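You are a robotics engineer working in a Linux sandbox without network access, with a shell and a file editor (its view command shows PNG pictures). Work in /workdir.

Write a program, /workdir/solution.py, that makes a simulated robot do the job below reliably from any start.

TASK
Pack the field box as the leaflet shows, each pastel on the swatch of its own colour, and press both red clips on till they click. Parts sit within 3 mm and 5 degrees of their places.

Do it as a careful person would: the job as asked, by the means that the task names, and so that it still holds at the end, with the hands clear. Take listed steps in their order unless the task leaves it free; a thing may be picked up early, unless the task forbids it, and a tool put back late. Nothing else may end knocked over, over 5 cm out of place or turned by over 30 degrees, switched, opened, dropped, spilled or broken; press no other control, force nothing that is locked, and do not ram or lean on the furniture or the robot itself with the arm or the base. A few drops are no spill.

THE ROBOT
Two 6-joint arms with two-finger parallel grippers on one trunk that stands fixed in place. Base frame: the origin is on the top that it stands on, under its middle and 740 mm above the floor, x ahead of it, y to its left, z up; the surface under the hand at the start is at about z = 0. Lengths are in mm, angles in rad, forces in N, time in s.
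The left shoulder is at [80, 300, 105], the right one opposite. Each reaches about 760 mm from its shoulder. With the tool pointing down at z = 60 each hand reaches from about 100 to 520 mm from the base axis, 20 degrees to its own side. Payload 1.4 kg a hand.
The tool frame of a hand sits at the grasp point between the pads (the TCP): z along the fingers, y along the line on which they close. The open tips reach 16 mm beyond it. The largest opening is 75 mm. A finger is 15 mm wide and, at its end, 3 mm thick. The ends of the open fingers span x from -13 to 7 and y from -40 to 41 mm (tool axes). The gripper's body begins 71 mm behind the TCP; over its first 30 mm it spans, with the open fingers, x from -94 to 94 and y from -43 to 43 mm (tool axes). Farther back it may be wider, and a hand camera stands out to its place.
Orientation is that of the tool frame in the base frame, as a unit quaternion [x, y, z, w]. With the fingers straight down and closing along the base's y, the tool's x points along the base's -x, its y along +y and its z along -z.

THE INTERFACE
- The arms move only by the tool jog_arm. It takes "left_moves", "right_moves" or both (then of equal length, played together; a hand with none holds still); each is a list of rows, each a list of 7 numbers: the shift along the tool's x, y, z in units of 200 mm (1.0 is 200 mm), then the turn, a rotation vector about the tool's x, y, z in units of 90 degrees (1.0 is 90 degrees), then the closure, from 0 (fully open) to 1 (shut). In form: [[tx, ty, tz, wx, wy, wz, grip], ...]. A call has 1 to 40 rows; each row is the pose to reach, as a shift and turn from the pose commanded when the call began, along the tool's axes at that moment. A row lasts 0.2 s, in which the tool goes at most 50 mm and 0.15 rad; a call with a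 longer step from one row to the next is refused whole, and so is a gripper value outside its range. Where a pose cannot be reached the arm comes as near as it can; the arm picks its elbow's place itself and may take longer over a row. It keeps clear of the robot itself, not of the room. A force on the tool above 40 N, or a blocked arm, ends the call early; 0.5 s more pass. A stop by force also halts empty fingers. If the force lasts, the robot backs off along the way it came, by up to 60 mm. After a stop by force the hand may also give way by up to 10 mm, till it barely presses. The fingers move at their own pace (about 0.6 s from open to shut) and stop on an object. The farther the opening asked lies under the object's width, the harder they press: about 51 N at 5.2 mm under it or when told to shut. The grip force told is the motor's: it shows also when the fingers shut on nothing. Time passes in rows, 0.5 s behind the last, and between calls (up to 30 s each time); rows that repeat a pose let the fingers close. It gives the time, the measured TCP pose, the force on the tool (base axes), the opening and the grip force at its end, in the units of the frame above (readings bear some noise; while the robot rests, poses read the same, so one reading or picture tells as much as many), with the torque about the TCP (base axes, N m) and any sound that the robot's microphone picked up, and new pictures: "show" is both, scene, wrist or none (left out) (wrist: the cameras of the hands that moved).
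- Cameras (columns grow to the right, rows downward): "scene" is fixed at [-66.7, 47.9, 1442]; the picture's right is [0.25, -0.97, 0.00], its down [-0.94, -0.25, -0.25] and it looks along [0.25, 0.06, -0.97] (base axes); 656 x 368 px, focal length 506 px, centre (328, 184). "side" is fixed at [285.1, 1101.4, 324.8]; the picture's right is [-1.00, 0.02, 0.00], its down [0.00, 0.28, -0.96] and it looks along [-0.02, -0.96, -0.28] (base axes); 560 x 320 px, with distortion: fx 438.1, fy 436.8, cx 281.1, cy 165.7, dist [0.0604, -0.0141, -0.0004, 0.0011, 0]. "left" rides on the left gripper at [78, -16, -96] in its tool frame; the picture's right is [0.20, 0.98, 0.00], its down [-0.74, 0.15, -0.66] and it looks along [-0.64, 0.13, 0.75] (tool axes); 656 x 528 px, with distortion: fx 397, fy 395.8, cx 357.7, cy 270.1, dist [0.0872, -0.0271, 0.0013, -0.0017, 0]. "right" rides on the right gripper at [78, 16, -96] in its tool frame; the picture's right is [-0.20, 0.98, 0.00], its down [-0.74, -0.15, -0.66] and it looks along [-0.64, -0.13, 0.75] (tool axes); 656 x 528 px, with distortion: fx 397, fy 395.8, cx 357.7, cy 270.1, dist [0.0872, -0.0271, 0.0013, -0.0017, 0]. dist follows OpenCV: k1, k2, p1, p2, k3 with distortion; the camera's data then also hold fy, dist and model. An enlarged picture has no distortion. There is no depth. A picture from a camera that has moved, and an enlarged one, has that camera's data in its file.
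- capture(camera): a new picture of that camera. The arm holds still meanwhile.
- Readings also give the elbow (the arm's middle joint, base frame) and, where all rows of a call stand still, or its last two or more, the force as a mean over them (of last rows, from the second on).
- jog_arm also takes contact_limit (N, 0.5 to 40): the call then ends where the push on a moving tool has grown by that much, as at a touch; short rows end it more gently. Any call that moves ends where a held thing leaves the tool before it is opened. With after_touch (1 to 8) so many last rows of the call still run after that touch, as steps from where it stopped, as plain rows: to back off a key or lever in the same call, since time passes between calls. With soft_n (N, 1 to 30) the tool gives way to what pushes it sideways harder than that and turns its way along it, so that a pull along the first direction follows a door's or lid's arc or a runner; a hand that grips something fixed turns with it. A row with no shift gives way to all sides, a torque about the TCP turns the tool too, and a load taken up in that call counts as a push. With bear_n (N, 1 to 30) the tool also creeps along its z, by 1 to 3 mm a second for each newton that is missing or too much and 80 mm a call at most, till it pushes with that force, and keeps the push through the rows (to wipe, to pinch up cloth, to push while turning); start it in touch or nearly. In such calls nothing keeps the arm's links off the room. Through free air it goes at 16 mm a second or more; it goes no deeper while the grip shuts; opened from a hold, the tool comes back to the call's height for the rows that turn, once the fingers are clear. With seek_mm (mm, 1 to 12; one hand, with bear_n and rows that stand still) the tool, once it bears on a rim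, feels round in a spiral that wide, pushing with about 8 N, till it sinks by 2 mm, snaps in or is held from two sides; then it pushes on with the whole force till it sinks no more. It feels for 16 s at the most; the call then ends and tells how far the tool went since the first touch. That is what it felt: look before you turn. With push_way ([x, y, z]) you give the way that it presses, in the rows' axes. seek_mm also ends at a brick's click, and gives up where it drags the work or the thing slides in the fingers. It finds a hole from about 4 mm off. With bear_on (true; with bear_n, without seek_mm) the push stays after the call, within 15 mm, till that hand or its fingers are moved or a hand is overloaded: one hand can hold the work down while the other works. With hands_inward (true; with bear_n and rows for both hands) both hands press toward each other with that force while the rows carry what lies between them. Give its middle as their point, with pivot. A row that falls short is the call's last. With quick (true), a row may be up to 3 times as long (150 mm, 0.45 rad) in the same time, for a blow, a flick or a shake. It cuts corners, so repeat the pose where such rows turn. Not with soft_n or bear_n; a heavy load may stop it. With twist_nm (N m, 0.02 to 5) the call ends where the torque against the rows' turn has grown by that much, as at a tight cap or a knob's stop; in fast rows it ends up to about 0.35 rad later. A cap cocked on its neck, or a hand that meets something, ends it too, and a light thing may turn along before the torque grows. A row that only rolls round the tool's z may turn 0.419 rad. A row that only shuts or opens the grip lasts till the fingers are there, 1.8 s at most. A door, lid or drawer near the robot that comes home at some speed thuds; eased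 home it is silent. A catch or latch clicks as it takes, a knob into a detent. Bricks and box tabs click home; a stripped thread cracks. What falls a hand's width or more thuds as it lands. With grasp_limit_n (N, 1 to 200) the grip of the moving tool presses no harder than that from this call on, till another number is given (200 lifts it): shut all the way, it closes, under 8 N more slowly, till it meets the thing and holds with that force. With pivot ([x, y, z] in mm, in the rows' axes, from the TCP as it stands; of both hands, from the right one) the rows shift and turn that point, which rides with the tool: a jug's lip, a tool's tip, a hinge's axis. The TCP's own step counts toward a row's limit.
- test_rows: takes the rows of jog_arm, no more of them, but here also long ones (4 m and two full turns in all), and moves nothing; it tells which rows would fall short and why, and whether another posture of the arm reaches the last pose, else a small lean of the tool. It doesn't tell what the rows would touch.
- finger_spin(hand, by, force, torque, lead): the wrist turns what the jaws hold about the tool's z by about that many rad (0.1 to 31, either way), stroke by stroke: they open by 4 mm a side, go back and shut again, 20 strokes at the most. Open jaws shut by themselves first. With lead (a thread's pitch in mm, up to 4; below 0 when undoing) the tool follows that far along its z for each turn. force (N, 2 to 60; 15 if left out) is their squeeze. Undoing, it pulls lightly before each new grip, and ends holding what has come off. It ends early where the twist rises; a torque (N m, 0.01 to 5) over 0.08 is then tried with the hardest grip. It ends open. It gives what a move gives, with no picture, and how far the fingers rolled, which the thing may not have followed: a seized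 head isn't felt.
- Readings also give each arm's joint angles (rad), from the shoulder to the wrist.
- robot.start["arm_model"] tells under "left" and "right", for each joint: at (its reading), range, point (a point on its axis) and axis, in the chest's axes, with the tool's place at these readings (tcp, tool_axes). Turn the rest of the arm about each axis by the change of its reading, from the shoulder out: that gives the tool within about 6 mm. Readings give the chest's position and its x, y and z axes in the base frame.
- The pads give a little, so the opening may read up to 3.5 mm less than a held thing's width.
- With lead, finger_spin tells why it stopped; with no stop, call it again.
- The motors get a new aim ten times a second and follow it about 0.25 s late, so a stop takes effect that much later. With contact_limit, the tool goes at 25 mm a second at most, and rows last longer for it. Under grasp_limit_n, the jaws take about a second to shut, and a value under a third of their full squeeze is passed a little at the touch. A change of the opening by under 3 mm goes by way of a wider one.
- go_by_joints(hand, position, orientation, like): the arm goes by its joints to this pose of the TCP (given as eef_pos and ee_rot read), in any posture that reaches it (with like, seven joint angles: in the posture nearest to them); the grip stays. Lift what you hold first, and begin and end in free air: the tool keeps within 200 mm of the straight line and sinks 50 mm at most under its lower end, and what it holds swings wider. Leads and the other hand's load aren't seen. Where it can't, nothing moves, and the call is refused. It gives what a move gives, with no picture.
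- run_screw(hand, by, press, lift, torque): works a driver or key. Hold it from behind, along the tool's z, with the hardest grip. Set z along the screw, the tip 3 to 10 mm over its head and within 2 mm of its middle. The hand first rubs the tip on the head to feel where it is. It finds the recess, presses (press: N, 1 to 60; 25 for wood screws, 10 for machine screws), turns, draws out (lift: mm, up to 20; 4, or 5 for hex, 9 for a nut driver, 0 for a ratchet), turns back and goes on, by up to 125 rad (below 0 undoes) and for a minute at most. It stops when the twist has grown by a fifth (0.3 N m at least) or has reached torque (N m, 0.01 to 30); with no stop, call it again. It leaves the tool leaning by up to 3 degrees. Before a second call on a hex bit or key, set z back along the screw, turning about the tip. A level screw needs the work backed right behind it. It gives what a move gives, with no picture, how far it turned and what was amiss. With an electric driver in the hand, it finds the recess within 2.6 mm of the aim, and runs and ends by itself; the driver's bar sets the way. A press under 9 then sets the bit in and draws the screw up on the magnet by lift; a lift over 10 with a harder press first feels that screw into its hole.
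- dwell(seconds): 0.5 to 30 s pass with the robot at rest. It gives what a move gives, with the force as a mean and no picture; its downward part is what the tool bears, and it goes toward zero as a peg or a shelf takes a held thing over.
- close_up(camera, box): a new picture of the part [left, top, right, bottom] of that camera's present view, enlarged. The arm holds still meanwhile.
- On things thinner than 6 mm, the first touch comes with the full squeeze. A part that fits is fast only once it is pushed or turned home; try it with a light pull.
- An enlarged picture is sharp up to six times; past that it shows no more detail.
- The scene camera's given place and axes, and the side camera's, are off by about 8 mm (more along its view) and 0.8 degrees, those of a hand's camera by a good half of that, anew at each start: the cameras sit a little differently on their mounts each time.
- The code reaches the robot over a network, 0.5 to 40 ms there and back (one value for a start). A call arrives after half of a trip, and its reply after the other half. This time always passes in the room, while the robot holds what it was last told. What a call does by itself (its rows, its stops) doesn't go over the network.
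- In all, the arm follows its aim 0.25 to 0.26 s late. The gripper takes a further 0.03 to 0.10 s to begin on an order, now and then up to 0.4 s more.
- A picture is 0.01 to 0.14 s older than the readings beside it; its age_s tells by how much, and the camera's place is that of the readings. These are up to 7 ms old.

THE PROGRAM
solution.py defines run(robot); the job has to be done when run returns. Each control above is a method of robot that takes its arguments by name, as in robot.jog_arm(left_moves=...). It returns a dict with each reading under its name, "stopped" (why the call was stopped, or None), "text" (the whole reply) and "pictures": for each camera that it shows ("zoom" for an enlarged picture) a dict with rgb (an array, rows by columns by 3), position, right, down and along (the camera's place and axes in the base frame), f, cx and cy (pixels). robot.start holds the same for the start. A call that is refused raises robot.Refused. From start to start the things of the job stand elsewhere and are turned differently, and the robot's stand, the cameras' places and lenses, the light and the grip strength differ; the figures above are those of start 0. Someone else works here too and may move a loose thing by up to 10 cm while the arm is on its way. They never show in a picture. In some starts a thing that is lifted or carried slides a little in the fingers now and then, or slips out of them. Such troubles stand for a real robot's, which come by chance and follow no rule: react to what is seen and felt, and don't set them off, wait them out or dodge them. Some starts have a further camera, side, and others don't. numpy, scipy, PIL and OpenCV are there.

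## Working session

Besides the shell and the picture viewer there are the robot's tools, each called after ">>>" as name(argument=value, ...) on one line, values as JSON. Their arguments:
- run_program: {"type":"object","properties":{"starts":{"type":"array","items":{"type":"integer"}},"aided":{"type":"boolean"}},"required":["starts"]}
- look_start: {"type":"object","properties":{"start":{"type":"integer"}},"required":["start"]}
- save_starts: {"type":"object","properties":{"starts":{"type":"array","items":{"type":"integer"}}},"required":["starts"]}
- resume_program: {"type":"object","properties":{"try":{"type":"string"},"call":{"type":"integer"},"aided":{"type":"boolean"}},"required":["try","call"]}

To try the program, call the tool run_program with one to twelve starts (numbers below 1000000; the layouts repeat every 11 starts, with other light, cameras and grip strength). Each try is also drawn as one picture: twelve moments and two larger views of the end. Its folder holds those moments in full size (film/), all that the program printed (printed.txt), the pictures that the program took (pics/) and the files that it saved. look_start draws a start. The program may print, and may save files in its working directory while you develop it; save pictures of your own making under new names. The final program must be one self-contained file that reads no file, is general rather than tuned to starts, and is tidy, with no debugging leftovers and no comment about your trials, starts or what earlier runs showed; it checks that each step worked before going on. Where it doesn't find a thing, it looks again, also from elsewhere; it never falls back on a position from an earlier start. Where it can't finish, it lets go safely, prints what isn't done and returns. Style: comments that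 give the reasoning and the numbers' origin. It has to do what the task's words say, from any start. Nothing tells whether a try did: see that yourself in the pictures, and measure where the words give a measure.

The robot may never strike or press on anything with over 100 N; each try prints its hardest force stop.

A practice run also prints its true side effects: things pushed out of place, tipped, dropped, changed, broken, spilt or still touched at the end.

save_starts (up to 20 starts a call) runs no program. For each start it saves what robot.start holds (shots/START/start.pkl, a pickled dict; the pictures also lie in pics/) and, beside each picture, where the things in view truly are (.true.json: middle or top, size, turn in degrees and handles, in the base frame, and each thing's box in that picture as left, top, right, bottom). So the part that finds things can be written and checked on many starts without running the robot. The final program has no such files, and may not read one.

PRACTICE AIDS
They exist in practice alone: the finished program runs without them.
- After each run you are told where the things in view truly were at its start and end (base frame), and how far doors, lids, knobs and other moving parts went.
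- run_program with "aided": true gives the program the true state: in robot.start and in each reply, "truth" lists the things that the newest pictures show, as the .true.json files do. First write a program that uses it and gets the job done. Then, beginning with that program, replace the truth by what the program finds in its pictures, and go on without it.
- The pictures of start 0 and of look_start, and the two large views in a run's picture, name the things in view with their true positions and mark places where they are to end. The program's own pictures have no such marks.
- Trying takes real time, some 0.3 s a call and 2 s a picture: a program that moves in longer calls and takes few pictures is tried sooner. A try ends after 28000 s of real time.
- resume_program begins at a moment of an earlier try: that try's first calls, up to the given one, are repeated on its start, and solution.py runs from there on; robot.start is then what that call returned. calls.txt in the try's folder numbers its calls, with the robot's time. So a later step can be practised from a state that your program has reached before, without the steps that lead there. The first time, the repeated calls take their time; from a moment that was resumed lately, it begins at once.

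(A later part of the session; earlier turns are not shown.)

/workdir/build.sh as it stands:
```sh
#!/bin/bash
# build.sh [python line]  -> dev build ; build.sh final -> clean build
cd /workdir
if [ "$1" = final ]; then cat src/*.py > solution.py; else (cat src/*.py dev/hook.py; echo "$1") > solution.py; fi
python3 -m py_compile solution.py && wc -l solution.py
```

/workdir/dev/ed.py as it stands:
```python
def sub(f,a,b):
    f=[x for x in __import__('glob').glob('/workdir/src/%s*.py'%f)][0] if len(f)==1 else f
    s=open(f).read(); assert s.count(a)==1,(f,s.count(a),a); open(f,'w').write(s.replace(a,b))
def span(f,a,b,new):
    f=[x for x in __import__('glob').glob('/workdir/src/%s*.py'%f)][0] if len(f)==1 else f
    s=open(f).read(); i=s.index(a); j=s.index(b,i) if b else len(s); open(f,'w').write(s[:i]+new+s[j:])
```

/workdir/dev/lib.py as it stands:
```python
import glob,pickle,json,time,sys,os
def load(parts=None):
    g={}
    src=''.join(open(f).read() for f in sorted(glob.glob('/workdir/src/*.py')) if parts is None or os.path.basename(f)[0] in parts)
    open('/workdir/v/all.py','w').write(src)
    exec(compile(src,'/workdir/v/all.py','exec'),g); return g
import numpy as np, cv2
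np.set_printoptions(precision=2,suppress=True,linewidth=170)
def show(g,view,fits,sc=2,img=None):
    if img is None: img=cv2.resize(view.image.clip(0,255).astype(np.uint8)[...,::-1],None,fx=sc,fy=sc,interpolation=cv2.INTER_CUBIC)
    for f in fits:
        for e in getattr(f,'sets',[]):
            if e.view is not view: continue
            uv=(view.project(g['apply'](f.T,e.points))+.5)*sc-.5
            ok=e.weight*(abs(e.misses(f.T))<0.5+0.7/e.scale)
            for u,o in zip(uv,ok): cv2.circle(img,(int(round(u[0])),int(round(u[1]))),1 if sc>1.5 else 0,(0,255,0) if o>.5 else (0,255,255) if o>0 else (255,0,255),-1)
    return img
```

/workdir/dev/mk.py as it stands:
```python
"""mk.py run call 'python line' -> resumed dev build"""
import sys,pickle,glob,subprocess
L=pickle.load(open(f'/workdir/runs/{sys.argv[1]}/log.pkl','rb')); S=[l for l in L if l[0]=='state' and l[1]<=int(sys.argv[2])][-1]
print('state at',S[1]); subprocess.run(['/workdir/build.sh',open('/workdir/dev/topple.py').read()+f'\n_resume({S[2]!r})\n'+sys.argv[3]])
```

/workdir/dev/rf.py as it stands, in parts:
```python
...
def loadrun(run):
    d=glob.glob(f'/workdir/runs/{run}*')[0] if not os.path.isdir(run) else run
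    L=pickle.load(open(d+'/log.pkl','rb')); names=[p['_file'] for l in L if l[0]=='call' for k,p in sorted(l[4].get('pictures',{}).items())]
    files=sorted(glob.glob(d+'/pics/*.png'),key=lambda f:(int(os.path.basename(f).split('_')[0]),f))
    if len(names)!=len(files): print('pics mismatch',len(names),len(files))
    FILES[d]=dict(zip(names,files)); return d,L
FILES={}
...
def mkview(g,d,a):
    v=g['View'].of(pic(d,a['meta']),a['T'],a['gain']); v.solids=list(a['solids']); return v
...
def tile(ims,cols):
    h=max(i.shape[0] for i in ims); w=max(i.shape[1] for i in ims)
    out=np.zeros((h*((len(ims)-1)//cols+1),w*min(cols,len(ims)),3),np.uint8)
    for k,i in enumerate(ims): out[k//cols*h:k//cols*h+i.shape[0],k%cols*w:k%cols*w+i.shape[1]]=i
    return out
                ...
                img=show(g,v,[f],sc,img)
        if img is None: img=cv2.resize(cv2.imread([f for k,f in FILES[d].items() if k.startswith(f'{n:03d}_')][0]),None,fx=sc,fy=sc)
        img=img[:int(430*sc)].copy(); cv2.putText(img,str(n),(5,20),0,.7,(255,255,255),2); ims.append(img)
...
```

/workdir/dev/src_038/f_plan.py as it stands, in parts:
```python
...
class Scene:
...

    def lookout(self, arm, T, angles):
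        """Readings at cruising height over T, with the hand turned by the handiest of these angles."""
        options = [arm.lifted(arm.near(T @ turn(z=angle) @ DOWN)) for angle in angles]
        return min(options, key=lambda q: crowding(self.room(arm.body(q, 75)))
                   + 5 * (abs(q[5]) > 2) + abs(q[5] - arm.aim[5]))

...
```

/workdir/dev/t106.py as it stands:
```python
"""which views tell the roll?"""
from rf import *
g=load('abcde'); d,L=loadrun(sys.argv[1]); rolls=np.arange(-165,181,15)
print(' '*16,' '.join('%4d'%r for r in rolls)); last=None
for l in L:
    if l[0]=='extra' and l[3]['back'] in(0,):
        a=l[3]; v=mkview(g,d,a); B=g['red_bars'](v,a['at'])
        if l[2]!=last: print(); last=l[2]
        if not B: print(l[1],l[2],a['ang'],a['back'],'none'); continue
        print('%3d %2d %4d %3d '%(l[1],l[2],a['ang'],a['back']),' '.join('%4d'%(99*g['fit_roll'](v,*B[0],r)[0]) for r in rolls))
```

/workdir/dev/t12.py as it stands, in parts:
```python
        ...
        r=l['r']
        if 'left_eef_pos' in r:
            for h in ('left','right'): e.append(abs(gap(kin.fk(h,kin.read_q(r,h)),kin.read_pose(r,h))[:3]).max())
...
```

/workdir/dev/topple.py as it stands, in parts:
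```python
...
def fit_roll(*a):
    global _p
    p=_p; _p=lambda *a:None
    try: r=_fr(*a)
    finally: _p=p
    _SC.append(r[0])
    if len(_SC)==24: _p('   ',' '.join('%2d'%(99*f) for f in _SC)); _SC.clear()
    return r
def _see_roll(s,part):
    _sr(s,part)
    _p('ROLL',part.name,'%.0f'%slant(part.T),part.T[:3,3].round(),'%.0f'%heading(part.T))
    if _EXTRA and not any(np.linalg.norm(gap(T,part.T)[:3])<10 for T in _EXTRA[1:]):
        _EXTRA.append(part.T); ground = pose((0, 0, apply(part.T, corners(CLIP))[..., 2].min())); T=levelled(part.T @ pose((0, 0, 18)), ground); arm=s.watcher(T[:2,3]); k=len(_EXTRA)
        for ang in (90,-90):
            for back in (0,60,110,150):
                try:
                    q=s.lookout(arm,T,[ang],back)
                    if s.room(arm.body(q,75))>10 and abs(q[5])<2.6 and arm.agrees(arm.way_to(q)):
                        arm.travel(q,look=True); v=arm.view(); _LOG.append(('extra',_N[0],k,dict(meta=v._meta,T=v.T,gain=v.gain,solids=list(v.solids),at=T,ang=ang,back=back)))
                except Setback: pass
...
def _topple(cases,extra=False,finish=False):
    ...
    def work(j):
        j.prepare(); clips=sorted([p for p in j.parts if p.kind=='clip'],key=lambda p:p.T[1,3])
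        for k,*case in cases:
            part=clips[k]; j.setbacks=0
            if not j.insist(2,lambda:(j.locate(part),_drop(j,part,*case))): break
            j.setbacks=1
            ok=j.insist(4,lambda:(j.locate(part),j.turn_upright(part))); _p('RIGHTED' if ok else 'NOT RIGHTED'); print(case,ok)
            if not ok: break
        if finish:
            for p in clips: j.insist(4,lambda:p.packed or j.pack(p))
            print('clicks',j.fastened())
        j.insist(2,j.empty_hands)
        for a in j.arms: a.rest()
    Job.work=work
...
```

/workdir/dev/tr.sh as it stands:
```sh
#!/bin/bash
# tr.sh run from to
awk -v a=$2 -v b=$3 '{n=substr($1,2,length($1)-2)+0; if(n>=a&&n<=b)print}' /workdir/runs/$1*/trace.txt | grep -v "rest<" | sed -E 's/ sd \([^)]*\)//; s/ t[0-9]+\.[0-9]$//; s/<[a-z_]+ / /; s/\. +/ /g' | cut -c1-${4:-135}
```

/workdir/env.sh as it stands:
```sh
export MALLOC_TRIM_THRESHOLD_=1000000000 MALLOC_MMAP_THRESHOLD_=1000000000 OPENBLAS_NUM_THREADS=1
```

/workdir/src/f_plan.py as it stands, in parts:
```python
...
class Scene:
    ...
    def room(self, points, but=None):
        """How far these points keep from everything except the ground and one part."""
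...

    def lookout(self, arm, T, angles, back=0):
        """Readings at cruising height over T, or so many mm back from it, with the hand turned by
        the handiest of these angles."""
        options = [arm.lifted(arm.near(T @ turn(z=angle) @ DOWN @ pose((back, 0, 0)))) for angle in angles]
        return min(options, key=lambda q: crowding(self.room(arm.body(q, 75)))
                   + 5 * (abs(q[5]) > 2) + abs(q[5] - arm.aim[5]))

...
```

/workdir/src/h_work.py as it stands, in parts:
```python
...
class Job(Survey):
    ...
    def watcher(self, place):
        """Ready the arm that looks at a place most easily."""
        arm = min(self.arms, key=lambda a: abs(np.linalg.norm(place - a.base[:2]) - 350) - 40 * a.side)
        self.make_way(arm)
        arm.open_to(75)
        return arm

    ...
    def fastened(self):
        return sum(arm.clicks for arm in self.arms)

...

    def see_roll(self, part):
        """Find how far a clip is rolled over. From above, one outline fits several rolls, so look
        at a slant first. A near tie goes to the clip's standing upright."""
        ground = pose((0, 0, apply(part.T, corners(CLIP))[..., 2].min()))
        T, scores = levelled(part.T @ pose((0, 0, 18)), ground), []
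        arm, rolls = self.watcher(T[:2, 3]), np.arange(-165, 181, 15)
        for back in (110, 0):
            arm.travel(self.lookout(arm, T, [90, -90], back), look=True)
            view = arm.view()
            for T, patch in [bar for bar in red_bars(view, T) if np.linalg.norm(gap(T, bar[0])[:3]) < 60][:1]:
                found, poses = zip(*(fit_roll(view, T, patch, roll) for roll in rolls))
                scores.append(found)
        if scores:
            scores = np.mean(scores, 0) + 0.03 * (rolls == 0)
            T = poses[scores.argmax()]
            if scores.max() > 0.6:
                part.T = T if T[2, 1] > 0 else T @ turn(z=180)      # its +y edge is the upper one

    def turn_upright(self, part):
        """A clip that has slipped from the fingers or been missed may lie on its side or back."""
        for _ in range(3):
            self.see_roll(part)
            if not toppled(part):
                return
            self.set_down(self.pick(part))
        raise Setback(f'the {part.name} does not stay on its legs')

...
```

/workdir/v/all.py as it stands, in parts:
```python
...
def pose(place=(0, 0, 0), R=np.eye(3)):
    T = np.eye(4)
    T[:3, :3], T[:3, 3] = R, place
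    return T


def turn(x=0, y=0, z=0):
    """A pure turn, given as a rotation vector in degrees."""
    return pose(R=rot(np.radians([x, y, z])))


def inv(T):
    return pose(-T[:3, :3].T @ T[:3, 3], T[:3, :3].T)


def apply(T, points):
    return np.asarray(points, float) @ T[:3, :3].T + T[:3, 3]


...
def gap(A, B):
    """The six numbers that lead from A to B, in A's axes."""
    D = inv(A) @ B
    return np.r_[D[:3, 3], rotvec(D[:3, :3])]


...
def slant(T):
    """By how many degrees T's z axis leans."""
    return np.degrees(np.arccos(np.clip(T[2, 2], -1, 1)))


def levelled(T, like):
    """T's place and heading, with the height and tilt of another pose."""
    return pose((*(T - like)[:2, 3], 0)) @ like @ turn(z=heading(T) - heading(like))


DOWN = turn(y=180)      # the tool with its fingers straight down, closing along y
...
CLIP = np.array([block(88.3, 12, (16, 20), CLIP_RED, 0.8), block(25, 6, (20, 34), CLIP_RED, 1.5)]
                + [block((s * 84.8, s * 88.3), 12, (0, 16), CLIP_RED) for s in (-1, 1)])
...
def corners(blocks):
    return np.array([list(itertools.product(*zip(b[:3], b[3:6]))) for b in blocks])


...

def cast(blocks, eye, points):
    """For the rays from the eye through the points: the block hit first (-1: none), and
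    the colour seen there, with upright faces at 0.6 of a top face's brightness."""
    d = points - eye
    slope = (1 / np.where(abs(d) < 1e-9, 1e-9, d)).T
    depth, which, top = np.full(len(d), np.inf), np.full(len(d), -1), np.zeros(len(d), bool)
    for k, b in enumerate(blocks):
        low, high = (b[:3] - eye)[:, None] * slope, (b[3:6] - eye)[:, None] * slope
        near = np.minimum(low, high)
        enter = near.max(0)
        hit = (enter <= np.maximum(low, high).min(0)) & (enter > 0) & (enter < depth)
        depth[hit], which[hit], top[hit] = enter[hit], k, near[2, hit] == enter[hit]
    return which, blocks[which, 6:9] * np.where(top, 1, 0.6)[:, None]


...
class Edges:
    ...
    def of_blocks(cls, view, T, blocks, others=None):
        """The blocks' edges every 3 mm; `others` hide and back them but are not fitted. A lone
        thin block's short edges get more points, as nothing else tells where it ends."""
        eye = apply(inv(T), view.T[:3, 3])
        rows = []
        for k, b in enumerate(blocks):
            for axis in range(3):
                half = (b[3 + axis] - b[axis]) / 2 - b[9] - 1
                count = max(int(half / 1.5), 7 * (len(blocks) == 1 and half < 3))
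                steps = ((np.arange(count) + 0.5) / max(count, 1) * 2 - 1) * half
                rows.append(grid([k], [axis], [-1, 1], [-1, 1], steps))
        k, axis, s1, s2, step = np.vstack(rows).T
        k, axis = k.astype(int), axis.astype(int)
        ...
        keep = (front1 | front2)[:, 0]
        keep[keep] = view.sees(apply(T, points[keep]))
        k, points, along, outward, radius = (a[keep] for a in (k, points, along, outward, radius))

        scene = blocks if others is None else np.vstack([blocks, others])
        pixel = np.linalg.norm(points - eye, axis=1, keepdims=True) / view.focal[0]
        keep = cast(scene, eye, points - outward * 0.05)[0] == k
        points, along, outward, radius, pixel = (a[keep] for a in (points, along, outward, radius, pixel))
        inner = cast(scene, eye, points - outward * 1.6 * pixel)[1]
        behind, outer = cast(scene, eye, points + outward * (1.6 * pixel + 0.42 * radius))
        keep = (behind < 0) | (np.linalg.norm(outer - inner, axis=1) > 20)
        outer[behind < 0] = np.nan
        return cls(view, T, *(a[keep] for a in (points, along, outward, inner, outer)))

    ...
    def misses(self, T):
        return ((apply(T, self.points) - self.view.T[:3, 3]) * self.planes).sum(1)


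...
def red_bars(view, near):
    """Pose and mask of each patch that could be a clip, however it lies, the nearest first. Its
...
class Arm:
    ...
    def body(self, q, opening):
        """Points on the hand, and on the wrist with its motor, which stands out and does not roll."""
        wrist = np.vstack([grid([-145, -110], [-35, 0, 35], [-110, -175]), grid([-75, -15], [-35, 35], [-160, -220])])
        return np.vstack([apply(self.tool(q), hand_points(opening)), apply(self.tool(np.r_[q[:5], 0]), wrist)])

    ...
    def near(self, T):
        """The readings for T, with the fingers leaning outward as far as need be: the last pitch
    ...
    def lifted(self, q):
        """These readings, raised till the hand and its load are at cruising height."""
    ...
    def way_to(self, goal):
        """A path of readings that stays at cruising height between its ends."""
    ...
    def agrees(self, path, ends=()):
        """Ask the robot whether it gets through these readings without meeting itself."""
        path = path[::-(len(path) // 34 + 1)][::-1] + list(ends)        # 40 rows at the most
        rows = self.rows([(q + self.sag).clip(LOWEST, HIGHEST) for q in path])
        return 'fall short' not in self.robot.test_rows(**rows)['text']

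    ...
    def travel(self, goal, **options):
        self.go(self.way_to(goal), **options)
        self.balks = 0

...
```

View /workdir/v/r.png

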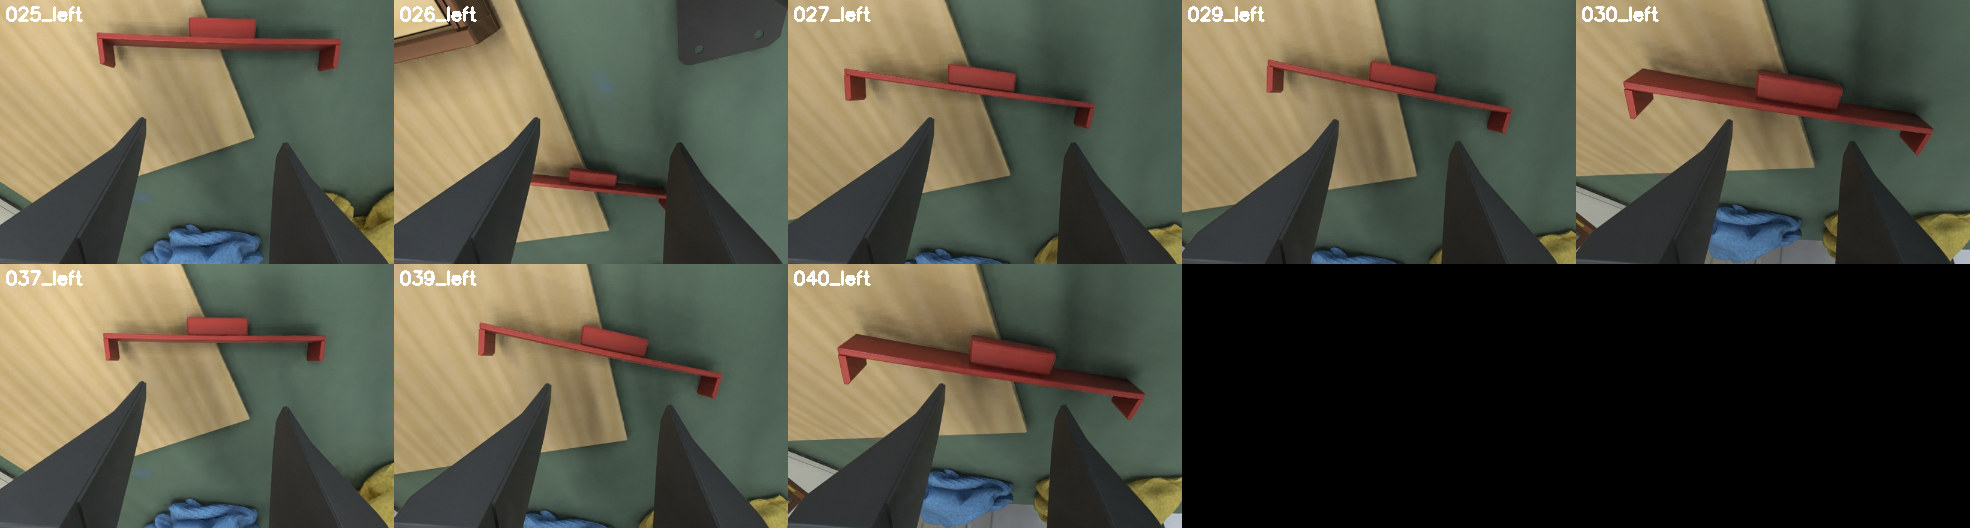

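```bash
cd /workdir/dev; . ../env.sh; PYTHONPATH=. python3 - <<'EOF'
from ed import *
sub('c','''def cast(blocks, eye, points):
    """For the rays from the eye through the points: the block hit first (-1: none), and
    the colour seen there, with upright faces at 0.6 of a top face's brightness."""''','''def cast(blocks, eye, points, up=2):
    """For the rays from the eye through the points: the block hit first (-1: none), and the
    colour seen there, with upright faces at 0.6 of the brightness of those across the axis `up`."""''')
sub('c','near[2, hit] == enter[hit]','near[up, hit] == enter[hit]')
sub('c','''        eye = apply(inv(T), view.T[:3, 3])
        rows = []''','''        eye, up = apply(inv(T), view.T[:3, 3]), abs(T[2, :3]).argmax()
        rows = []''')
sub('c','points - outward * 1.6 * pixel)[1]','points - outward * 1.6 * pixel, up)[1]')
sub('c','(1.6 * pixel + 0.42 * radius))','(1.6 * pixel + 0.42 * radius), up)')
sub('f','''    def lookout(self, arm, T, angles, back=0):
        """Readings at cruising height over T, or so many mm back from it, with the hand turned by
        the handiest of these angles."""
        options = [arm.lifted(arm.near(T @ turn(z=angle) @ DOWN @ pose((back, 0, 0)))) for angle in angles]''','''    def lookout(self, arm, T, angles):
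        """Readings at cruising height over T, with the hand turned by the handiest of these angles."""
        options = [arm.lifted(arm.near(T @ turn(z=angle) @ DOWN)) for angle in angles]''')
span('h','    def see_roll','    def turn_upright','''    def see_roll(self, part):
        """Find how far a clip is rolled over. From one side its outline fits several rolls, so
        look from both, as far as there is room. A near tie goes to its standing upright."""
        ground = pose((0, 0, apply(part.T, corners(CLIP))[..., 2].min()))
        T, fits = levelled(part.T @ pose((0, 0, 18)), ground), [(0.55, part.T)]
        arm = self.watcher(T[:2, 3])
        for angle in (90, -90):
            q = self.lookout(arm, T, [angle])
            if self.room(arm.body(q, 75)) > 5 and arm.agrees(arm.way_to(q)):
                arm.travel(q, look=True)
                view = arm.view()
                for seen, patch in red_bars(view, T)[:1]:
                    if np.linalg.norm(gap(T, seen)[:3]) < 60:       # else it is the other clip
                        fits += [fit_roll(view, seen, patch, roll) for roll in range(-165, 181, 15)]
        T = max(fits, key=lambda fit: fit[0] + 0.03 * (slant(fit[1]) < 10))[1]
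        part.T = T if T[2, 1] > 0 else T @ turn(z=180)      # its +y edge is the upper one

''')
sub('topple.py',"for back in (0,60,110,150):","for back in (0,):")
sub('topple.py',"s.lookout(arm,T,[ang],back)","s.lookout(arm,T,[ang])")
sub('topple.py',"""            print('clicks',j.fastened())""","""            print('clicks',j.fastened())
            for p in clips:
                if p.packed: p.T=j.box@p.seat; j.see_roll(p); p.T=None""")
EOF
python3 t106.py 041_start105 | grep -v '^$' | sed -n '1p;6,9p;12,13p'
cat > t107.py <<'EOF'
from rf import *
g=load('abcde'); d,L=loadrun('042_start105'); rolls=np.arange(60,166,15); ims=[]
for n in (27,29,30):
    a=next(l[3] for l in L if l[0]=='fit' and l[1]==n); v=mkview(g,d,a); B=g['red_bars'](v,g['pose']((198,502,4))@g['turn'](z=-23))
    F=[g['fit_roll'](v,*B[0],r) for r in rolls]; print(n,[(r,round(s,2),round(g['slant'](T))) for r,(s,T) in zip(rolls.tolist(),F)])
    s,T=max(F,key=lambda f:f[0]); f=g['fit_blocks']([v],g['CLIP'],T,g['spread'](3,3,3,2,2,2),start=T); print(f.support); ims.append(show(g,v,[f],1.5,None)[60:420,100:900])
cv2.imwrite('/workdir/v/r.png',tile(ims,2))
EOF
python3 t107.py
```

```text
                 -165 -150 -135 -120 -105  -90  -75  -60  -45  -30  -15    0   15   30   45   60   75   90  105  120  135  150  165  180
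107  4   90   0    38   26   28   28   26   29   42   46   28   24   30   28   42   28   22   30   44   64   93   93   87   30   32   28
116  4  -90   0    49   48   51   49   40   47   57   57   34   37   46   48   54   37   61   53   51   40   83   81   47   48   49   50
141  5   90   0    37   27   25   30   28   28   46   46   29   31   33   31   41   37   24   27   45   63   94   94   64   36   32   28
150  5  -90   0    59   49   26   22   28   61   63   63   50   51   49   65   66   69   53   46   40   63   94   94   94   55   56   58
216  7   90   0    42   49   28   33   48   41   52   53   32   36   45   33   28   29   23   37   41   30   32   68   41   31   50   31
225  7  -90   0    49   54   53   24   33   61   64   64   46   52   46   67   66   69   64   46   45   60   95   94   71   54   57   45
27 [(60, np.float64(0.3), 60), (75, np.float64(0.42), 79), (90, np.float64(0.76), 110), (105, np.float64(0.9), 114), (120, np.float64(0.95), 116), (135, np.float64(0.95), 116), (150, np.float64(0.3), 156), (165, np.float64(0.34), 163)]
1.0
29 [(60, np.float64(0.3), 60), (75, np.float64(0.34), 77), (90, np.float64(0.56), 95), (105, np.float64(0.94), 112), (120, np.float64(0.93), 115), (135, np.float64(0.9), 116), (150, np.float64(0.31), 156), (165, np.float64(0.34), 163)]
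1.0
30 [(60, np.float64(0.32), 64), (75, np.float64(0.36), 76), (90, np.float64(0.69), 107), (105, np.float64(0.84), 115), (120, np.float64(0.87), 116), (135, np.float64(0.64), 135), (150, np.float64(0.67), 148), (165, np.float64(0.57), 159)]
0.89709026
```

View /workdir/v/r.png

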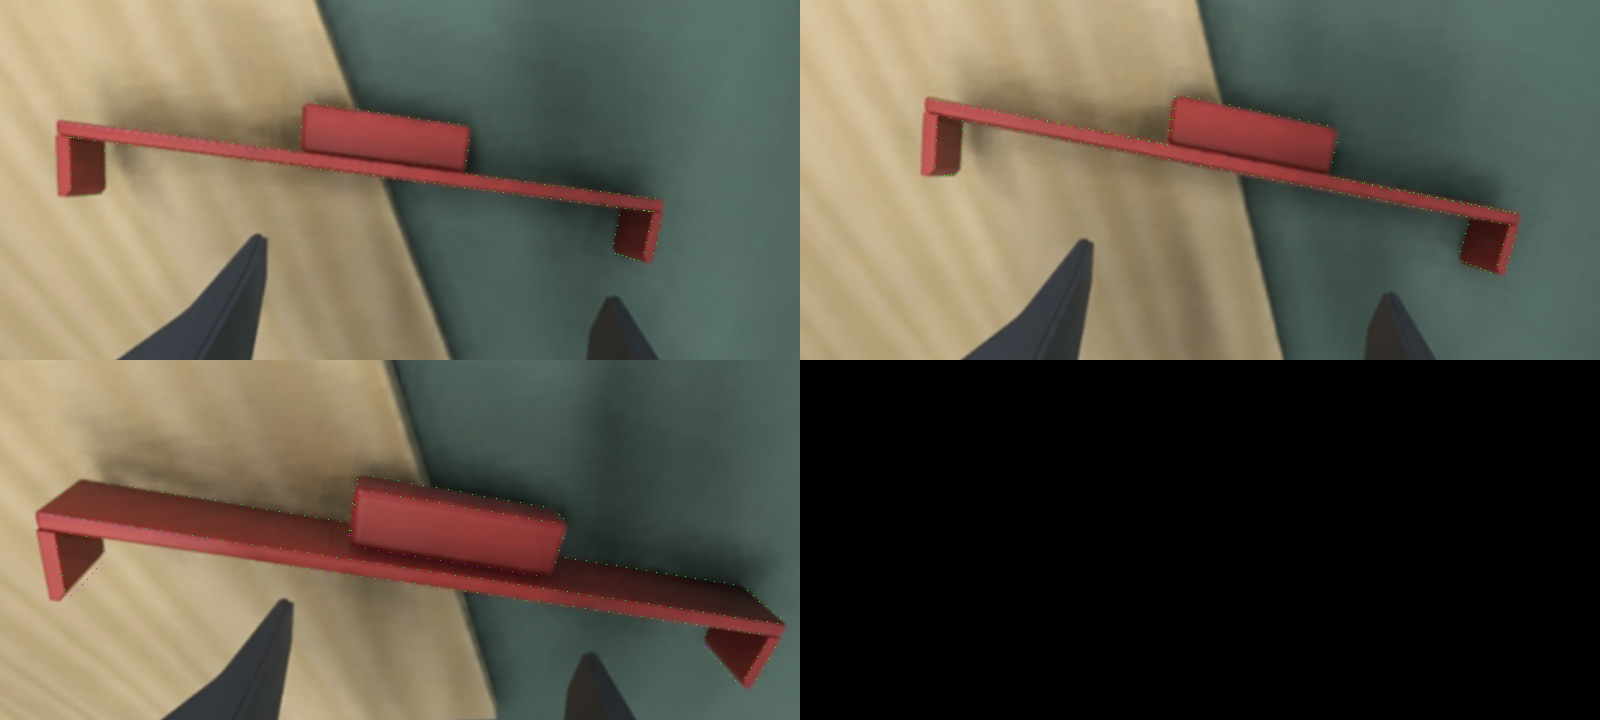

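```bash
cd /workdir/dev; . ../env.sh; cat > t108.py <<'EOF'
from rf import *
g=load('abcde'); V=[]
d,L=loadrun('042_start105')
for n in (29,30,40):
    a=next(l[3] for l in L if l[0]=='fit' and l[1]==n); v=mkview(g,d,a); B=g['red_bars'](v,g['pose']((198,502,4))@g['turn'](z=-23))
    V.append((v,B[0][1],max((g['fit_roll'](v,*B[0],r) for r in (105,120)),key=lambda f:f[0])[1]))
d,L=loadrun('041_start105')
for l in L:
    if l[0]=='extra' and l[1] in(29,38,141,150,225):
        a=l[3]; v=mkview(g,d,a); B=g['red_bars'](v,a['at']); V.append((v,B[0][1],max((g['fit_roll'](v,*B[0],r) for r in (105,120,180)),key=lambda f:f[0])[1]))
for w in (12,11,10.5,10,9.5,9,8):
    C=g['CLIP'].copy(); C[2:,1]=-w; C[2:,4]=w; o=[]
    for v,m,T in V:
        f=g['fit_blocks']([v],C,T,g['spread'](3,3,3,2,2,2),start=T); e=f.sets[0]; leg=(e.points[:,2]<15.5)
        o.append((f.support,np.abs(e.misses(f.T))[leg&(e.weight>.3)].mean(),(e.weight*(abs(e.misses(f.T))<.6))[leg].mean()))
    print(w,np.mean(o,0).round(3),np.array(o)[:,2].round(2))
v=V[1][0]; cv2.imwrite('/workdir/v/r.png',cv2.resize(np.hstack([v.raw[130:260,80:190],v.raw[170:300,510:620]])[...,::-1],None,fx=5,fy=5,interpolation=cv2.INTER_CUBIC))
EOF
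python3 t108.py
```

```text
12 [0.96 0.22 0.81] [0.97 0.56 0.56 0.73 0.64 0.99 1.   1.  ]
11 [0.94 0.38 0.72] [0.86 0.77 0.77 0.55 0.5  0.88 0.64 0.77]
10.5 [0.92 0.39 0.59] [0.83 0.73 0.73 0.38 0.45 0.8  0.42 0.41]
10 [0.9  0.4  0.54] [0.74 0.65 0.47 0.47 0.39 0.77 0.38 0.43]
9.5 [0.9  0.35 0.55] [0.76 0.64 0.63 0.53 0.36 0.77 0.35 0.37]
9 [0.9  0.35 0.54] [0.76 0.57 0.59 0.47 0.3  0.76 0.43 0.44]
8 [0.9  0.36 0.44] [0.62 0.25 0.21 0.33 0.32 0.74 0.53 0.5 ]
```

View /workdir/v/r.png

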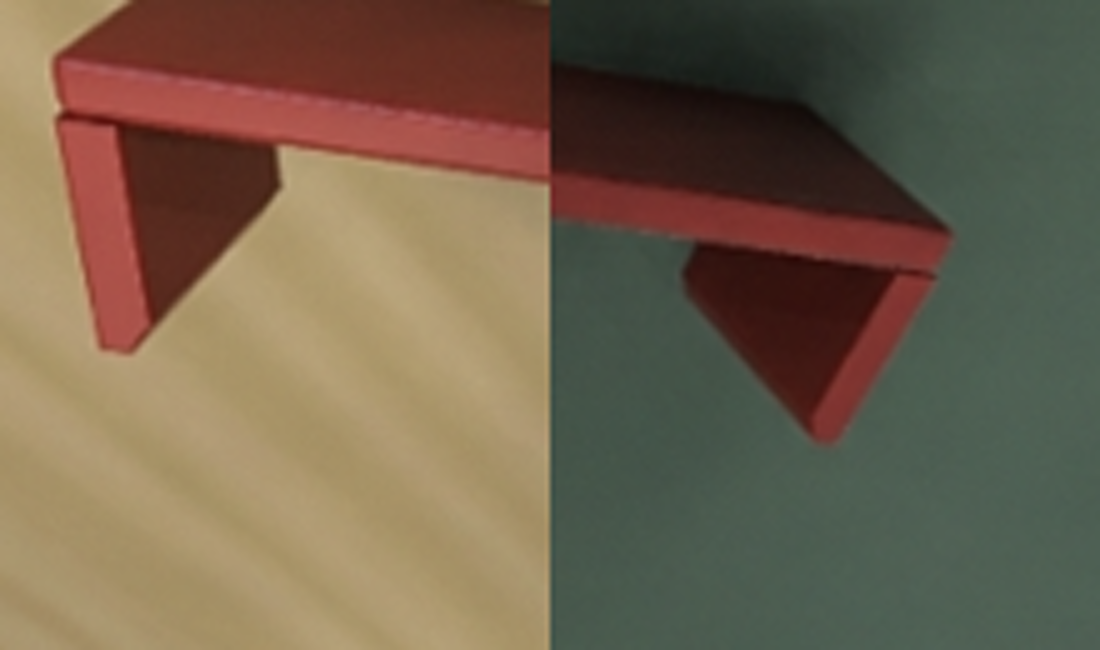

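```bash
cd /workdir/dev; . ../env.sh; python3 mk.py 038_start105 341 '_snaps(); _topple([(1,45,80,(-20,-80)),(1,38,60),(1,38,60)],finish=True)'
```

```text
2266 solution.py
state at 341
```

>>> resume_program(try="038_start105", call=341)

```text
start 105: the program ran to its end; ended at 1604 s after 258 calls; force stops 1, the hardest at 51 N; side effects: none; picture: runs/043_start105/film.png
truly, at the start (base frame, mm): field box middle [297.0, 200.0, 28.0], turned -90.0 degrees; chunky pastel middle [383.0, 10.0, 17.0], turned -139.0 degrees; chunky pastel middle [494.0, -4.0, 17.0], turned -84.0 degrees; chunky pastel middle [620.0, -113.0, 9.0], turned -81.0 degrees; chunky pastel middle [452.0, -198.0, 17.0], turned -108.0 degrees; chunky pastel middle [281.0, -14.0, 17.0], turned -109.0 degrees; chunky pastel middle [375.0, -100.0, 17.0], turned 78.0 degrees; chunky pastel middle [281.0, -114.0, 17.0], turned 54.0 degrees; chunky pastel middle [157.0, 106.0, 9.0], turned -122.0 degrees; chunky pastel middle [478.0, 77.0, 17.0], turned -133.0 degrees; chunky pastel middle [126.0, 2.0, 9.0], turned 27.0 degrees; chunky pastel middle [110.0, -128.0, 9.0], turned -143.0 degrees; chunky pastel middle [221.0, -9.0, 17.0], turned 26.0 degrees; foam-lined cover middle [190.0, 473.0, 21.0], turned -78.0 degrees; foam-lined cover middle [355.0, 450.0, 22.0], turned 0.0 degrees; foam-lined cover middle [463.0, 450.0, 22.0], turned 0.0 degrees
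truly, at the end (base frame, mm): field box middle [298.0, 200.0, 28.0], turned -90.0 degrees; foam-lined cover middle [298.0, 200.0, 51.0], turned 90.0 degrees; foam-lined cover middle [297.0, 291.0, 51.0], turned 90.0 degrees; foam-lined cover middle [298.0, 107.0, 51.0], turned -90.0 degrees; divider middle [298.0, 246.0, 32.0], turned -90.0 degrees; divider middle [297.0, 154.0, 32.0], turned 90.0 degrees; spring clip middle [298.0, 154.0, 49.0], turned 90.0 degrees; spring clip middle [429.0, 488.0, 25.0], turned 172.0 degrees; purple duster middle [353.0, -568.0, 19.0]; red duster middle [119.0, -503.0, 14.0]; orange duster middle [299.0, -339.0, 16.0]; blue painting shirt middle [371.0, 825.0, 25.0]; yellow painting shirt middle [122.0, 835.0, 24.0]; packing board middle [355.0, 200.0, 9.0], turned -90.0 degrees; frame leaflet middle [641.0, 720.0, 133.0], turned -90.0 degrees; holder leaflet middle [641.0, -400.0, 133.0], turned -90.0 degrees
[45, 80, (-20, -80)] True
Setback: the left arm was stopped: stopped in row 10 (left hand): the force on the tool passed its limit at 51 N (the readings are from after the stop); the commanded pose is now the measured one
Setback: no arm gets at the clip 1
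Setback: no arm gets at the clip 1
Setback: no arm gets at the clip 1
[38, 60] False
Setback: the fingers missed the clip 1
Setback: no arm gets at the clip 1
Setback: no arm gets at the clip 1
Setback: no arm gets at the clip 1
clicks 1
calls 258 real 649 cpu 190
```

```bash
cd /workdir; cat > dev/tp.sh <<'EOF'
#!/bin/bash
grep -E "DROP|ROLL|RIGHTED|SETBACK|HUNT|CHOOSE|SNAP|SOUND|set_down<|$2" /workdir/runs/$1/trace.txt | grep -v "  fit" | cut -c1-150
EOF
chmod +x dev/tp.sh; dev/tp.sh 043_start105 '^\[[0-9]+\]     [ 0-9]+$'
```

```text
[8] CHOOSE clip 1 left at [232. 600.   4.] side 90 slant 0 cost 0.0 open 64 room 52.3
[15] DROP clip 1 [208. 521.  80.] -45
[24] HUNT clip 1
[25] HUNT found [195. 499.   4.] [  0.   0. -26.]
[27]     40 28 28 29 27 28 46 46 28 27 30 31 41 39 28 30 34 50 93 88 90 30 34 28
[30]     50 38 46 48 44 41 57 58 41 37 51 44 53 50 63 61 57 57 87 84 56 49 51 52
[30] ROLL clip 1 112 [201. 514.  27.] -27
[31] CHOOSE clip 1 left at [201. 514.  27.] side 0 slant 90 cost 0.0 open 20 room 31.1
[38] l set_down<turn_upright n23 at [274. 425. 114.] err (-0.6 1.4 0.1 | -0.0 0.1 0.3) F [ 1.  1. -1.] w2.7 t1057
[39] l set_down<turn_upright n9 at [275. 425.  35.] err (0.3 0.7 3.7 | -0.2 -0.2 0.3) F [-0.  0.  1.] w2.7 t1059
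[40] SNAP
[43] SNAP
[45] SNAP
[47] SNAP
[50]     76 66 67 67 45 57 46 41 49 58 88 89 89 80 69 68 46 42 24 23 19 45 68 76
[53]     76 59 43 40 23 40 42 71 75 77 88 91 91 78 55 44 42 54 58 67 73 74 80 80
[53] ROLL clip 1 1 [296. 469.   8.] 57
[53] RIGHTED
[54] CHOOSE clip 1 left at [296. 469.   8.] side 90 slant 0 cost 0.0 open 64 room 79.7
[61] DROP clip 1 [299. 469.  60.] 38
[70] HUNT clip 1
[72] HUNT found [305. 490.   4.] [ 0.  0. 48.]
[74]     38 47 52 53 92 93 68 63 64 66 49 45 37 41 41 40 44 52 45 25 45 32 33 34
[77]     52 67 63 56 73 88 88 67 41 53 38 39 26 27 40 45 45 60 42 38 36 39 47 49
[77] ROLL clip 1 89 [309. 458.  19.] -125
[78] CHOOSE clip 1 left at [309. 458.  19.] side 180 slant 90 cost 0.0 open 20 room 89.1
[85] l set_down<turn_upright n33 at [387. 456. 110.] err (-1.2 -0.8 -4.1 | -0.6 0.7 -0.0) F [ 0. -0. -1.] w2.8 t1166
[86] l set_down<turn_upright n9 at [390. 457.  33.] err (1.5 0.8 2.5 | 0.1 -0.5 0.0) F [-0. -0.  1.] w2.8 t1169
[87] SNAP
[90] SNAP
[92] SETBACK the left arm was stopped: stopped in row 10 (left hand): the force on the tool passed its limit at 51 N (the readings are from after the 
[105]     86 80 30 72 43 31 32 28 31 45 74 79 81 68 70 68 57 42 40 38 48 55 92 94
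[108]     91 59 47 30 39 41 52 65 69 72 83 76 74 41 31 25 30 35 40 72 65 81 86 93
[108] ROLL clip 1 179 [433. 499.  41.] 83
[108] SETBACK no arm gets at the clip 1
[120]     86 71 36 72 43 33 31 28 31 45 74 78 82 67 70 68 63 42 41 38 47 54 92 94
[123]     91 59 48 29 40 41 51 65 69 71 83 77 74 41 32 24 31 34 36 72 65 81 87 92
[123] ROLL clip 1 179 [432. 499.  41.] 83
[123] SETBACK no arm gets at the clip 1
[135]     85 82 35 72 64 32 32 28 31 43 73 78 82 69 69 67 59 41 41 38 48 53 92 95
[138]     90 59 48 30 33 42 46 65 69 71 85 78 74 41 32 26 29 35 41 72 72 80 86 93
[138] ROLL clip 1 179 [433. 499.  41.] 83
[138] SETBACK no arm gets at the clip 1
[138] NOT RIGHTED
[150]     76 72 73 70 47 48 45 36 46 54 84 88 90 78 71 68 48 38 34 34 39 40 70 77
[153]     80 42 38 23 36 40 43 64 68 88 84 90 89 54 48 35 47 57 54 74 67 74 78 80
[153] ROLL clip 2 2 [ 312. -171.    3.] -178
[154] CHOOSE clip 2 right at [ 312. -171.    3.] side 90 slant 0 cost 0.0 open 64 room 23.7
[162] r set_down<pack n36 at [311.  24. 134.] err (0.7 0.2 1.2 | -0.0 -0.0 -0.1) F [-1. -1. -0.] w49.3 t1363
[163] r set_down<pack n10 at [311.  25.  44.] err (0.7 0.5 1.9 | 0.5 0.0 0.1) F [ 1. -0.  2.] w49.3 t1366
[170]     85 76 76 66 55 58 44 44 47 52 89 89 84 81 77 63 47 39 34 32 37 40 73 78
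[173]     78 41 40 25 34 41 40 67 76 90 93 93 92 63 47 43 47 58 59 70 68 69 79 80
[173] ROLL clip 2 2 [312.  27.   9.] -180
[174] CHOOSE clip 2 left at [312.  27.   9.] side 90 slant 0 cost 0.0 open 64 room 26.3
[190] CHOOSE clip 1 left at [432. 501.   8.] side 90 slant 10 cost 0.7 open 64 room 82.1
[195] SETBACK the fingers missed the clip 1
[209]     85 82 35 72 43 31 32 27 31 44 74 79 81 69 71 67 63 41 41 38 48 54 92 94
[212]     91 59 47 29 33 41 47 66 69 71 83 78 74 40 32 24 30 35 36 72 57 82 87 93
[212] ROLL clip 1 179 [433. 499.  42.] 83
[212] SETBACK no arm gets at the clip 1
[224]     86 82 33 73 43 31 31 27 31 45 74 79 82 68 71 67 62 41 41 38 47 54 92 95
[227]     91 59 48 29 40 41 48 65 69 71 86 78 74 41 32 25 30 35 37 73 57 81 86 93
[227] ROLL clip 1 179 [433. 500.  42.] 83
[227] SETBACK no arm gets at the clip 1
[239]     85 81 36 72 65 32 30 31 31 42 73 78 81 69 71 67 64 41 40 39 47 53 92 95
[242]     91 59 47 30 32 41 48 64 69 71 83 78 74 40 31 26 30 35 39 72 63 81 86 93
[242] ROLL clip 1 179 [433. 499.  41.] 83
[242] SETBACK no arm gets at the clip 1
[244]     68 60 60 62 60 55 36 25 47 46 89 89 90 73 66 66 63 40 35 27 39 42 68 74
[247]     73 47 32 32 35 42 60 66 71 66 91 91 88 79 47 27 36 61 58 69 65 70 70 73
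[247] ROLL clip 2 0 [310. 161.  32.] -179
```

```bash
cd /workdir/dev; . ../env.sh; ./tr.sh 043_start105 84 96 260; python3 - <<'EOF'
from rf import *
d,L=loadrun('043_start105')
for l in L:
    if l[0]=='call' and l[1] in(86,89,91): 
        r=l[4]; print(l[1],l[2],r.get('left_joint angles'),r.get('left_eef_pos'),r.get('left_elbow'),r.get('left_contact_force'),r['text'][:300]); 
        if l[1]==91: print(np.round(l[3]['left_moves'],3))
ims=[]
for n in (38,40,43,45,85,87,90):
    f=[f for k,f in FILES[d].items() if k.startswith(f'{n:03d}_')][0]; im=cv2.imread(f)[:400,100:600].copy(); cv2.putText(im,str(n),(5,20),0,.7,(255,0,255),2); ims.append(im)
cv2.imwrite('/workdir/v/r.png',tile(ims,4))
EOF
```

```text
[85] l set_down n33 at [387 456 110.] err (-1.2 -0.8 -4.1 | -0.6 0.7 -0.0) F [ 0 -0 -1.] w2.8 t1166
[85]   fit fit_within sup 0.97 n68 d (-0.1 0.2 -0.2 | -0.5 0.3 -0.7)
[86] l set_down n9 at [390 457 33.] err (1.5 0.8 2.5 | 0.1 -0.5 0.0) F [-0 -0 1.] w2.8 t1169
[87] SNAP
[89] l grip None at [390 457 33.] w12.0 f0
[90] SNAP
[92] SETBACK the left arm was stopped: stopped in row 10 (left hand): the force on the tool passed its limit at 51 N (the readings are from after the stop); the commanded pose is now the measured one
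[92] l let_go n7 at [373 458 30.] err (88.2 59.2 182.4 | 18.4 -29.3 -2.2) F [-0 0 -3.] w12.0 t1174
86 jog_arm [-0.55, 0.154, 0.0, 2.911, -1.016, 1.044, -1.791] [387.8, 446.8, 25.0] [109.7, 329.6, 365.9] [-0.1, -0.2, 0.7] time_s: 1168.8
left_eef_pos: [387.8, 446.8, 25.0]
left_ee_rot: [0.59, 0.592, 0.376, 0.401]
left_contact_force: [-0.1, -0.2, 0.7]
left_mean force: [-0.01, 0.31, 1.27]
left_moment: [-0.02, 0.0, -0.02]
left_grip_width: 2.8
left_gripper_force: 53.9
left_joint angles: [-0.55, 0.154, 0.0, 2.911, -1.016, 1
89 jog_arm [-0.55, 0.154, 0.0, 2.911, -1.016, 1.044, -1.791] [387.7, 446.7, 24.7] [109.7, 329.6, 365.9] [-0.4, 0.0, -0.4] time_s: 1170.5
left_eef_pos: [387.7, 446.7, 24.7]
left_ee_rot: [0.59, 0.593, 0.375, 0.401]
left_contact_force: [-0.4, 0.0, -0.4]
left_mean force: [-0.22, 0.33, 0.31]
left_moment: [0.01, -0.01, 0.01]
left_grip_width: 12.0
left_gripper_force: 0.0
left_joint angles: [-0.55, 0.154, 0.0, 2.911, -1.016, 1
91 jog_arm [-0.67, 0.386, 0.0, 2.99, -1.431, 0.843, -1.717] [371.2, 447.0, 21.0] [154.0, 373.3, 348.6] [0.2, -0.7, -1.1] time_s: 1173.1
left_eef_pos: [371.2, 447.0, 21.0]
left_ee_rot: [0.56, 0.567, 0.382, 0.467]
left_contact_force: [0.2, -0.7, -1.1]
left_moment: [-0.01, 0.12, 0.02]
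left_grip_width: 12.0
left_gripper_force: 0.1
left_joint angles: [-0.67, 0.386, 0.0, 2.99, -1.431, 0.843, -1.717]
left_elbow: [154.0, 373.
[[-0.   -0.   -0.03 -0.   -0.   -0.    0.84]
 [-0.   -0.   -0.06 -0.   -0.   -0.    0.84]
 [-0.   -0.   -0.09 -0.   -0.   -0.    0.84]
 [-0.   -0.   -0.12 -0.   -0.   -0.    0.84]
 [-0.   -0.   -0.14 -0.   -0.   -0.    0.84]
 [-0.01 -0.13 -0.1   0.03 -0.01 -0.03  0.84]
 [-0.02 -0.26 -0.07  0.06 -0.02 -0.06  0.84]
 [-0.04 -0.39 -0.06  0.09 -0.03 -0.09  0.84]
 [-0.07 -0.53 -0.05  0.12 -0.04 -0.12  0.84]
 [-0.11 -0.66 -0.05  0.14 -0.04 -0.15  0.84]
 [-0.15 -0.79 -0.06  0.17 -0.05 -0.18  0.84]
 [-0.21 -0.92 -0.09  0.2  -0.06 -0.21  0.84]
 [-0.27 -1.04 -0.12  0.23 -0.07 -0.24  0.84]
 [-0.27 -1.04 -0.12  0.23 -0.07 -0.24  0.84]]
```

View /workdir/v/r.png

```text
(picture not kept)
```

```bash
cd /workdir; sed -n 1,48p src/e_arm.py
```

```text
# ---------------------------------------------------------------- the arms
# Joints are counted alike for both arms: swing about the base's z, three pitch joints, the
# wrist's sideways tilt and its roll. The lengths and ranges are those of the robot's arm_model.

UPPER, FORE, WRIST, HAND = 264, (245, 0, 60), 74, (-44, 0, -166.3)
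LOWEST = np.array([-2.55, -1.5, 0.07, -1.5, -1.5, -2.03])
HIGHEST = np.array([2.55, 2.02, 3.02, 1.515, 1.5, 2.03])
FOLDED = [-0.57, 2.02, 1.45, 0]     # the middle joints for a hand midway between shoulder and trunk
# What the robot keeps its hands away from, as test_rows tells: the trunk's column and foot,
# and each shoulder with its plate.
COLUMN = np.array([block(31, 31, (0, 700), FOAM)])
ROBOT = np.array([*COLUMN, block(77, 77, (0, 39), FOAM)]
                 + [block((60 - x, 60 + x), (s * (300 - y), s * (300 + y)), (0, z), FOAM)
                    for x, y, z in ((72, 56, 160), (44, 135, 62)) for s in (-1, 1)])


def forward(base, q):
    """The tool's pose at these joint angles."""
    T = pose(base, rot([0, 0, q[0]])) @ pose((20, 0, 0), rot([0, q[1], 0]))
    T = T @ pose((0, 0, UPPER), rot([0, q[2] - np.pi / 2, 0])) @ pose(FORE, rot([0, q[3] - np.pi / 2, 0]))
    return T @ pose((0, 0, -WRIST), rot([q[4], 0, 0]) @ rot([0, 0, q[5]])) @ pose(HAND) @ DOWN


def inverse(base, T):
    """The joint angles for a tool pose, elbow up and whatever their ranges; None if too far."""
    wrist = T @ DOWN @ pose(-np.array(HAND))
    x, y, z = wrist[:3, 3] - base
    swing = np.arctan2(y, x)
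    M = rot([0, 0, -swing]) @ wrist[:3, :3]
    pitch = np.arctan2(M[0, 2], M[2, 2])
    out, up = np.hypot(x, y) - 20 + WRIST * np.sin(pitch), z + WRIST * np.cos(pitch)
    fore, span = np.linalg.norm(FORE), np.hypot(out, up)
    bend = (UPPER ** 2 + fore ** 2 - span ** 2) / (2 * UPPER * fore)
    if abs(bend) > 0.92:        # a straighter elbow gains 10 mm of reach and loses the aim
        return None
    shoulder = np.arctan2(out, up) - np.arccos((UPPER ** 2 + span ** 2 - fore ** 2) / (2 * UPPER * span))
    elbow = np.pi - np.arccos(bend) + np.arctan2(FORE[2], FORE[0])
    return np.array([swing, shoulder, elbow, pitch - shoulder - elbow + np.pi,
                     np.arcsin(np.clip(-M[1, 2], -1, 1)), np.arctan2(M[1, 0], M[1, 1])])


def between(A, B, step):
    """Poses on the straight way from A to B, B included, at most `step` mm or 0.1 rad apart."""
    d = gap(A, B)
    count = int(max(np.linalg.norm(d[:3]) / step, np.linalg.norm(d[3:]) / 0.1)) + 1
    return [A @ nudge(d * k / count) for k in range(1, count + 1)]
```

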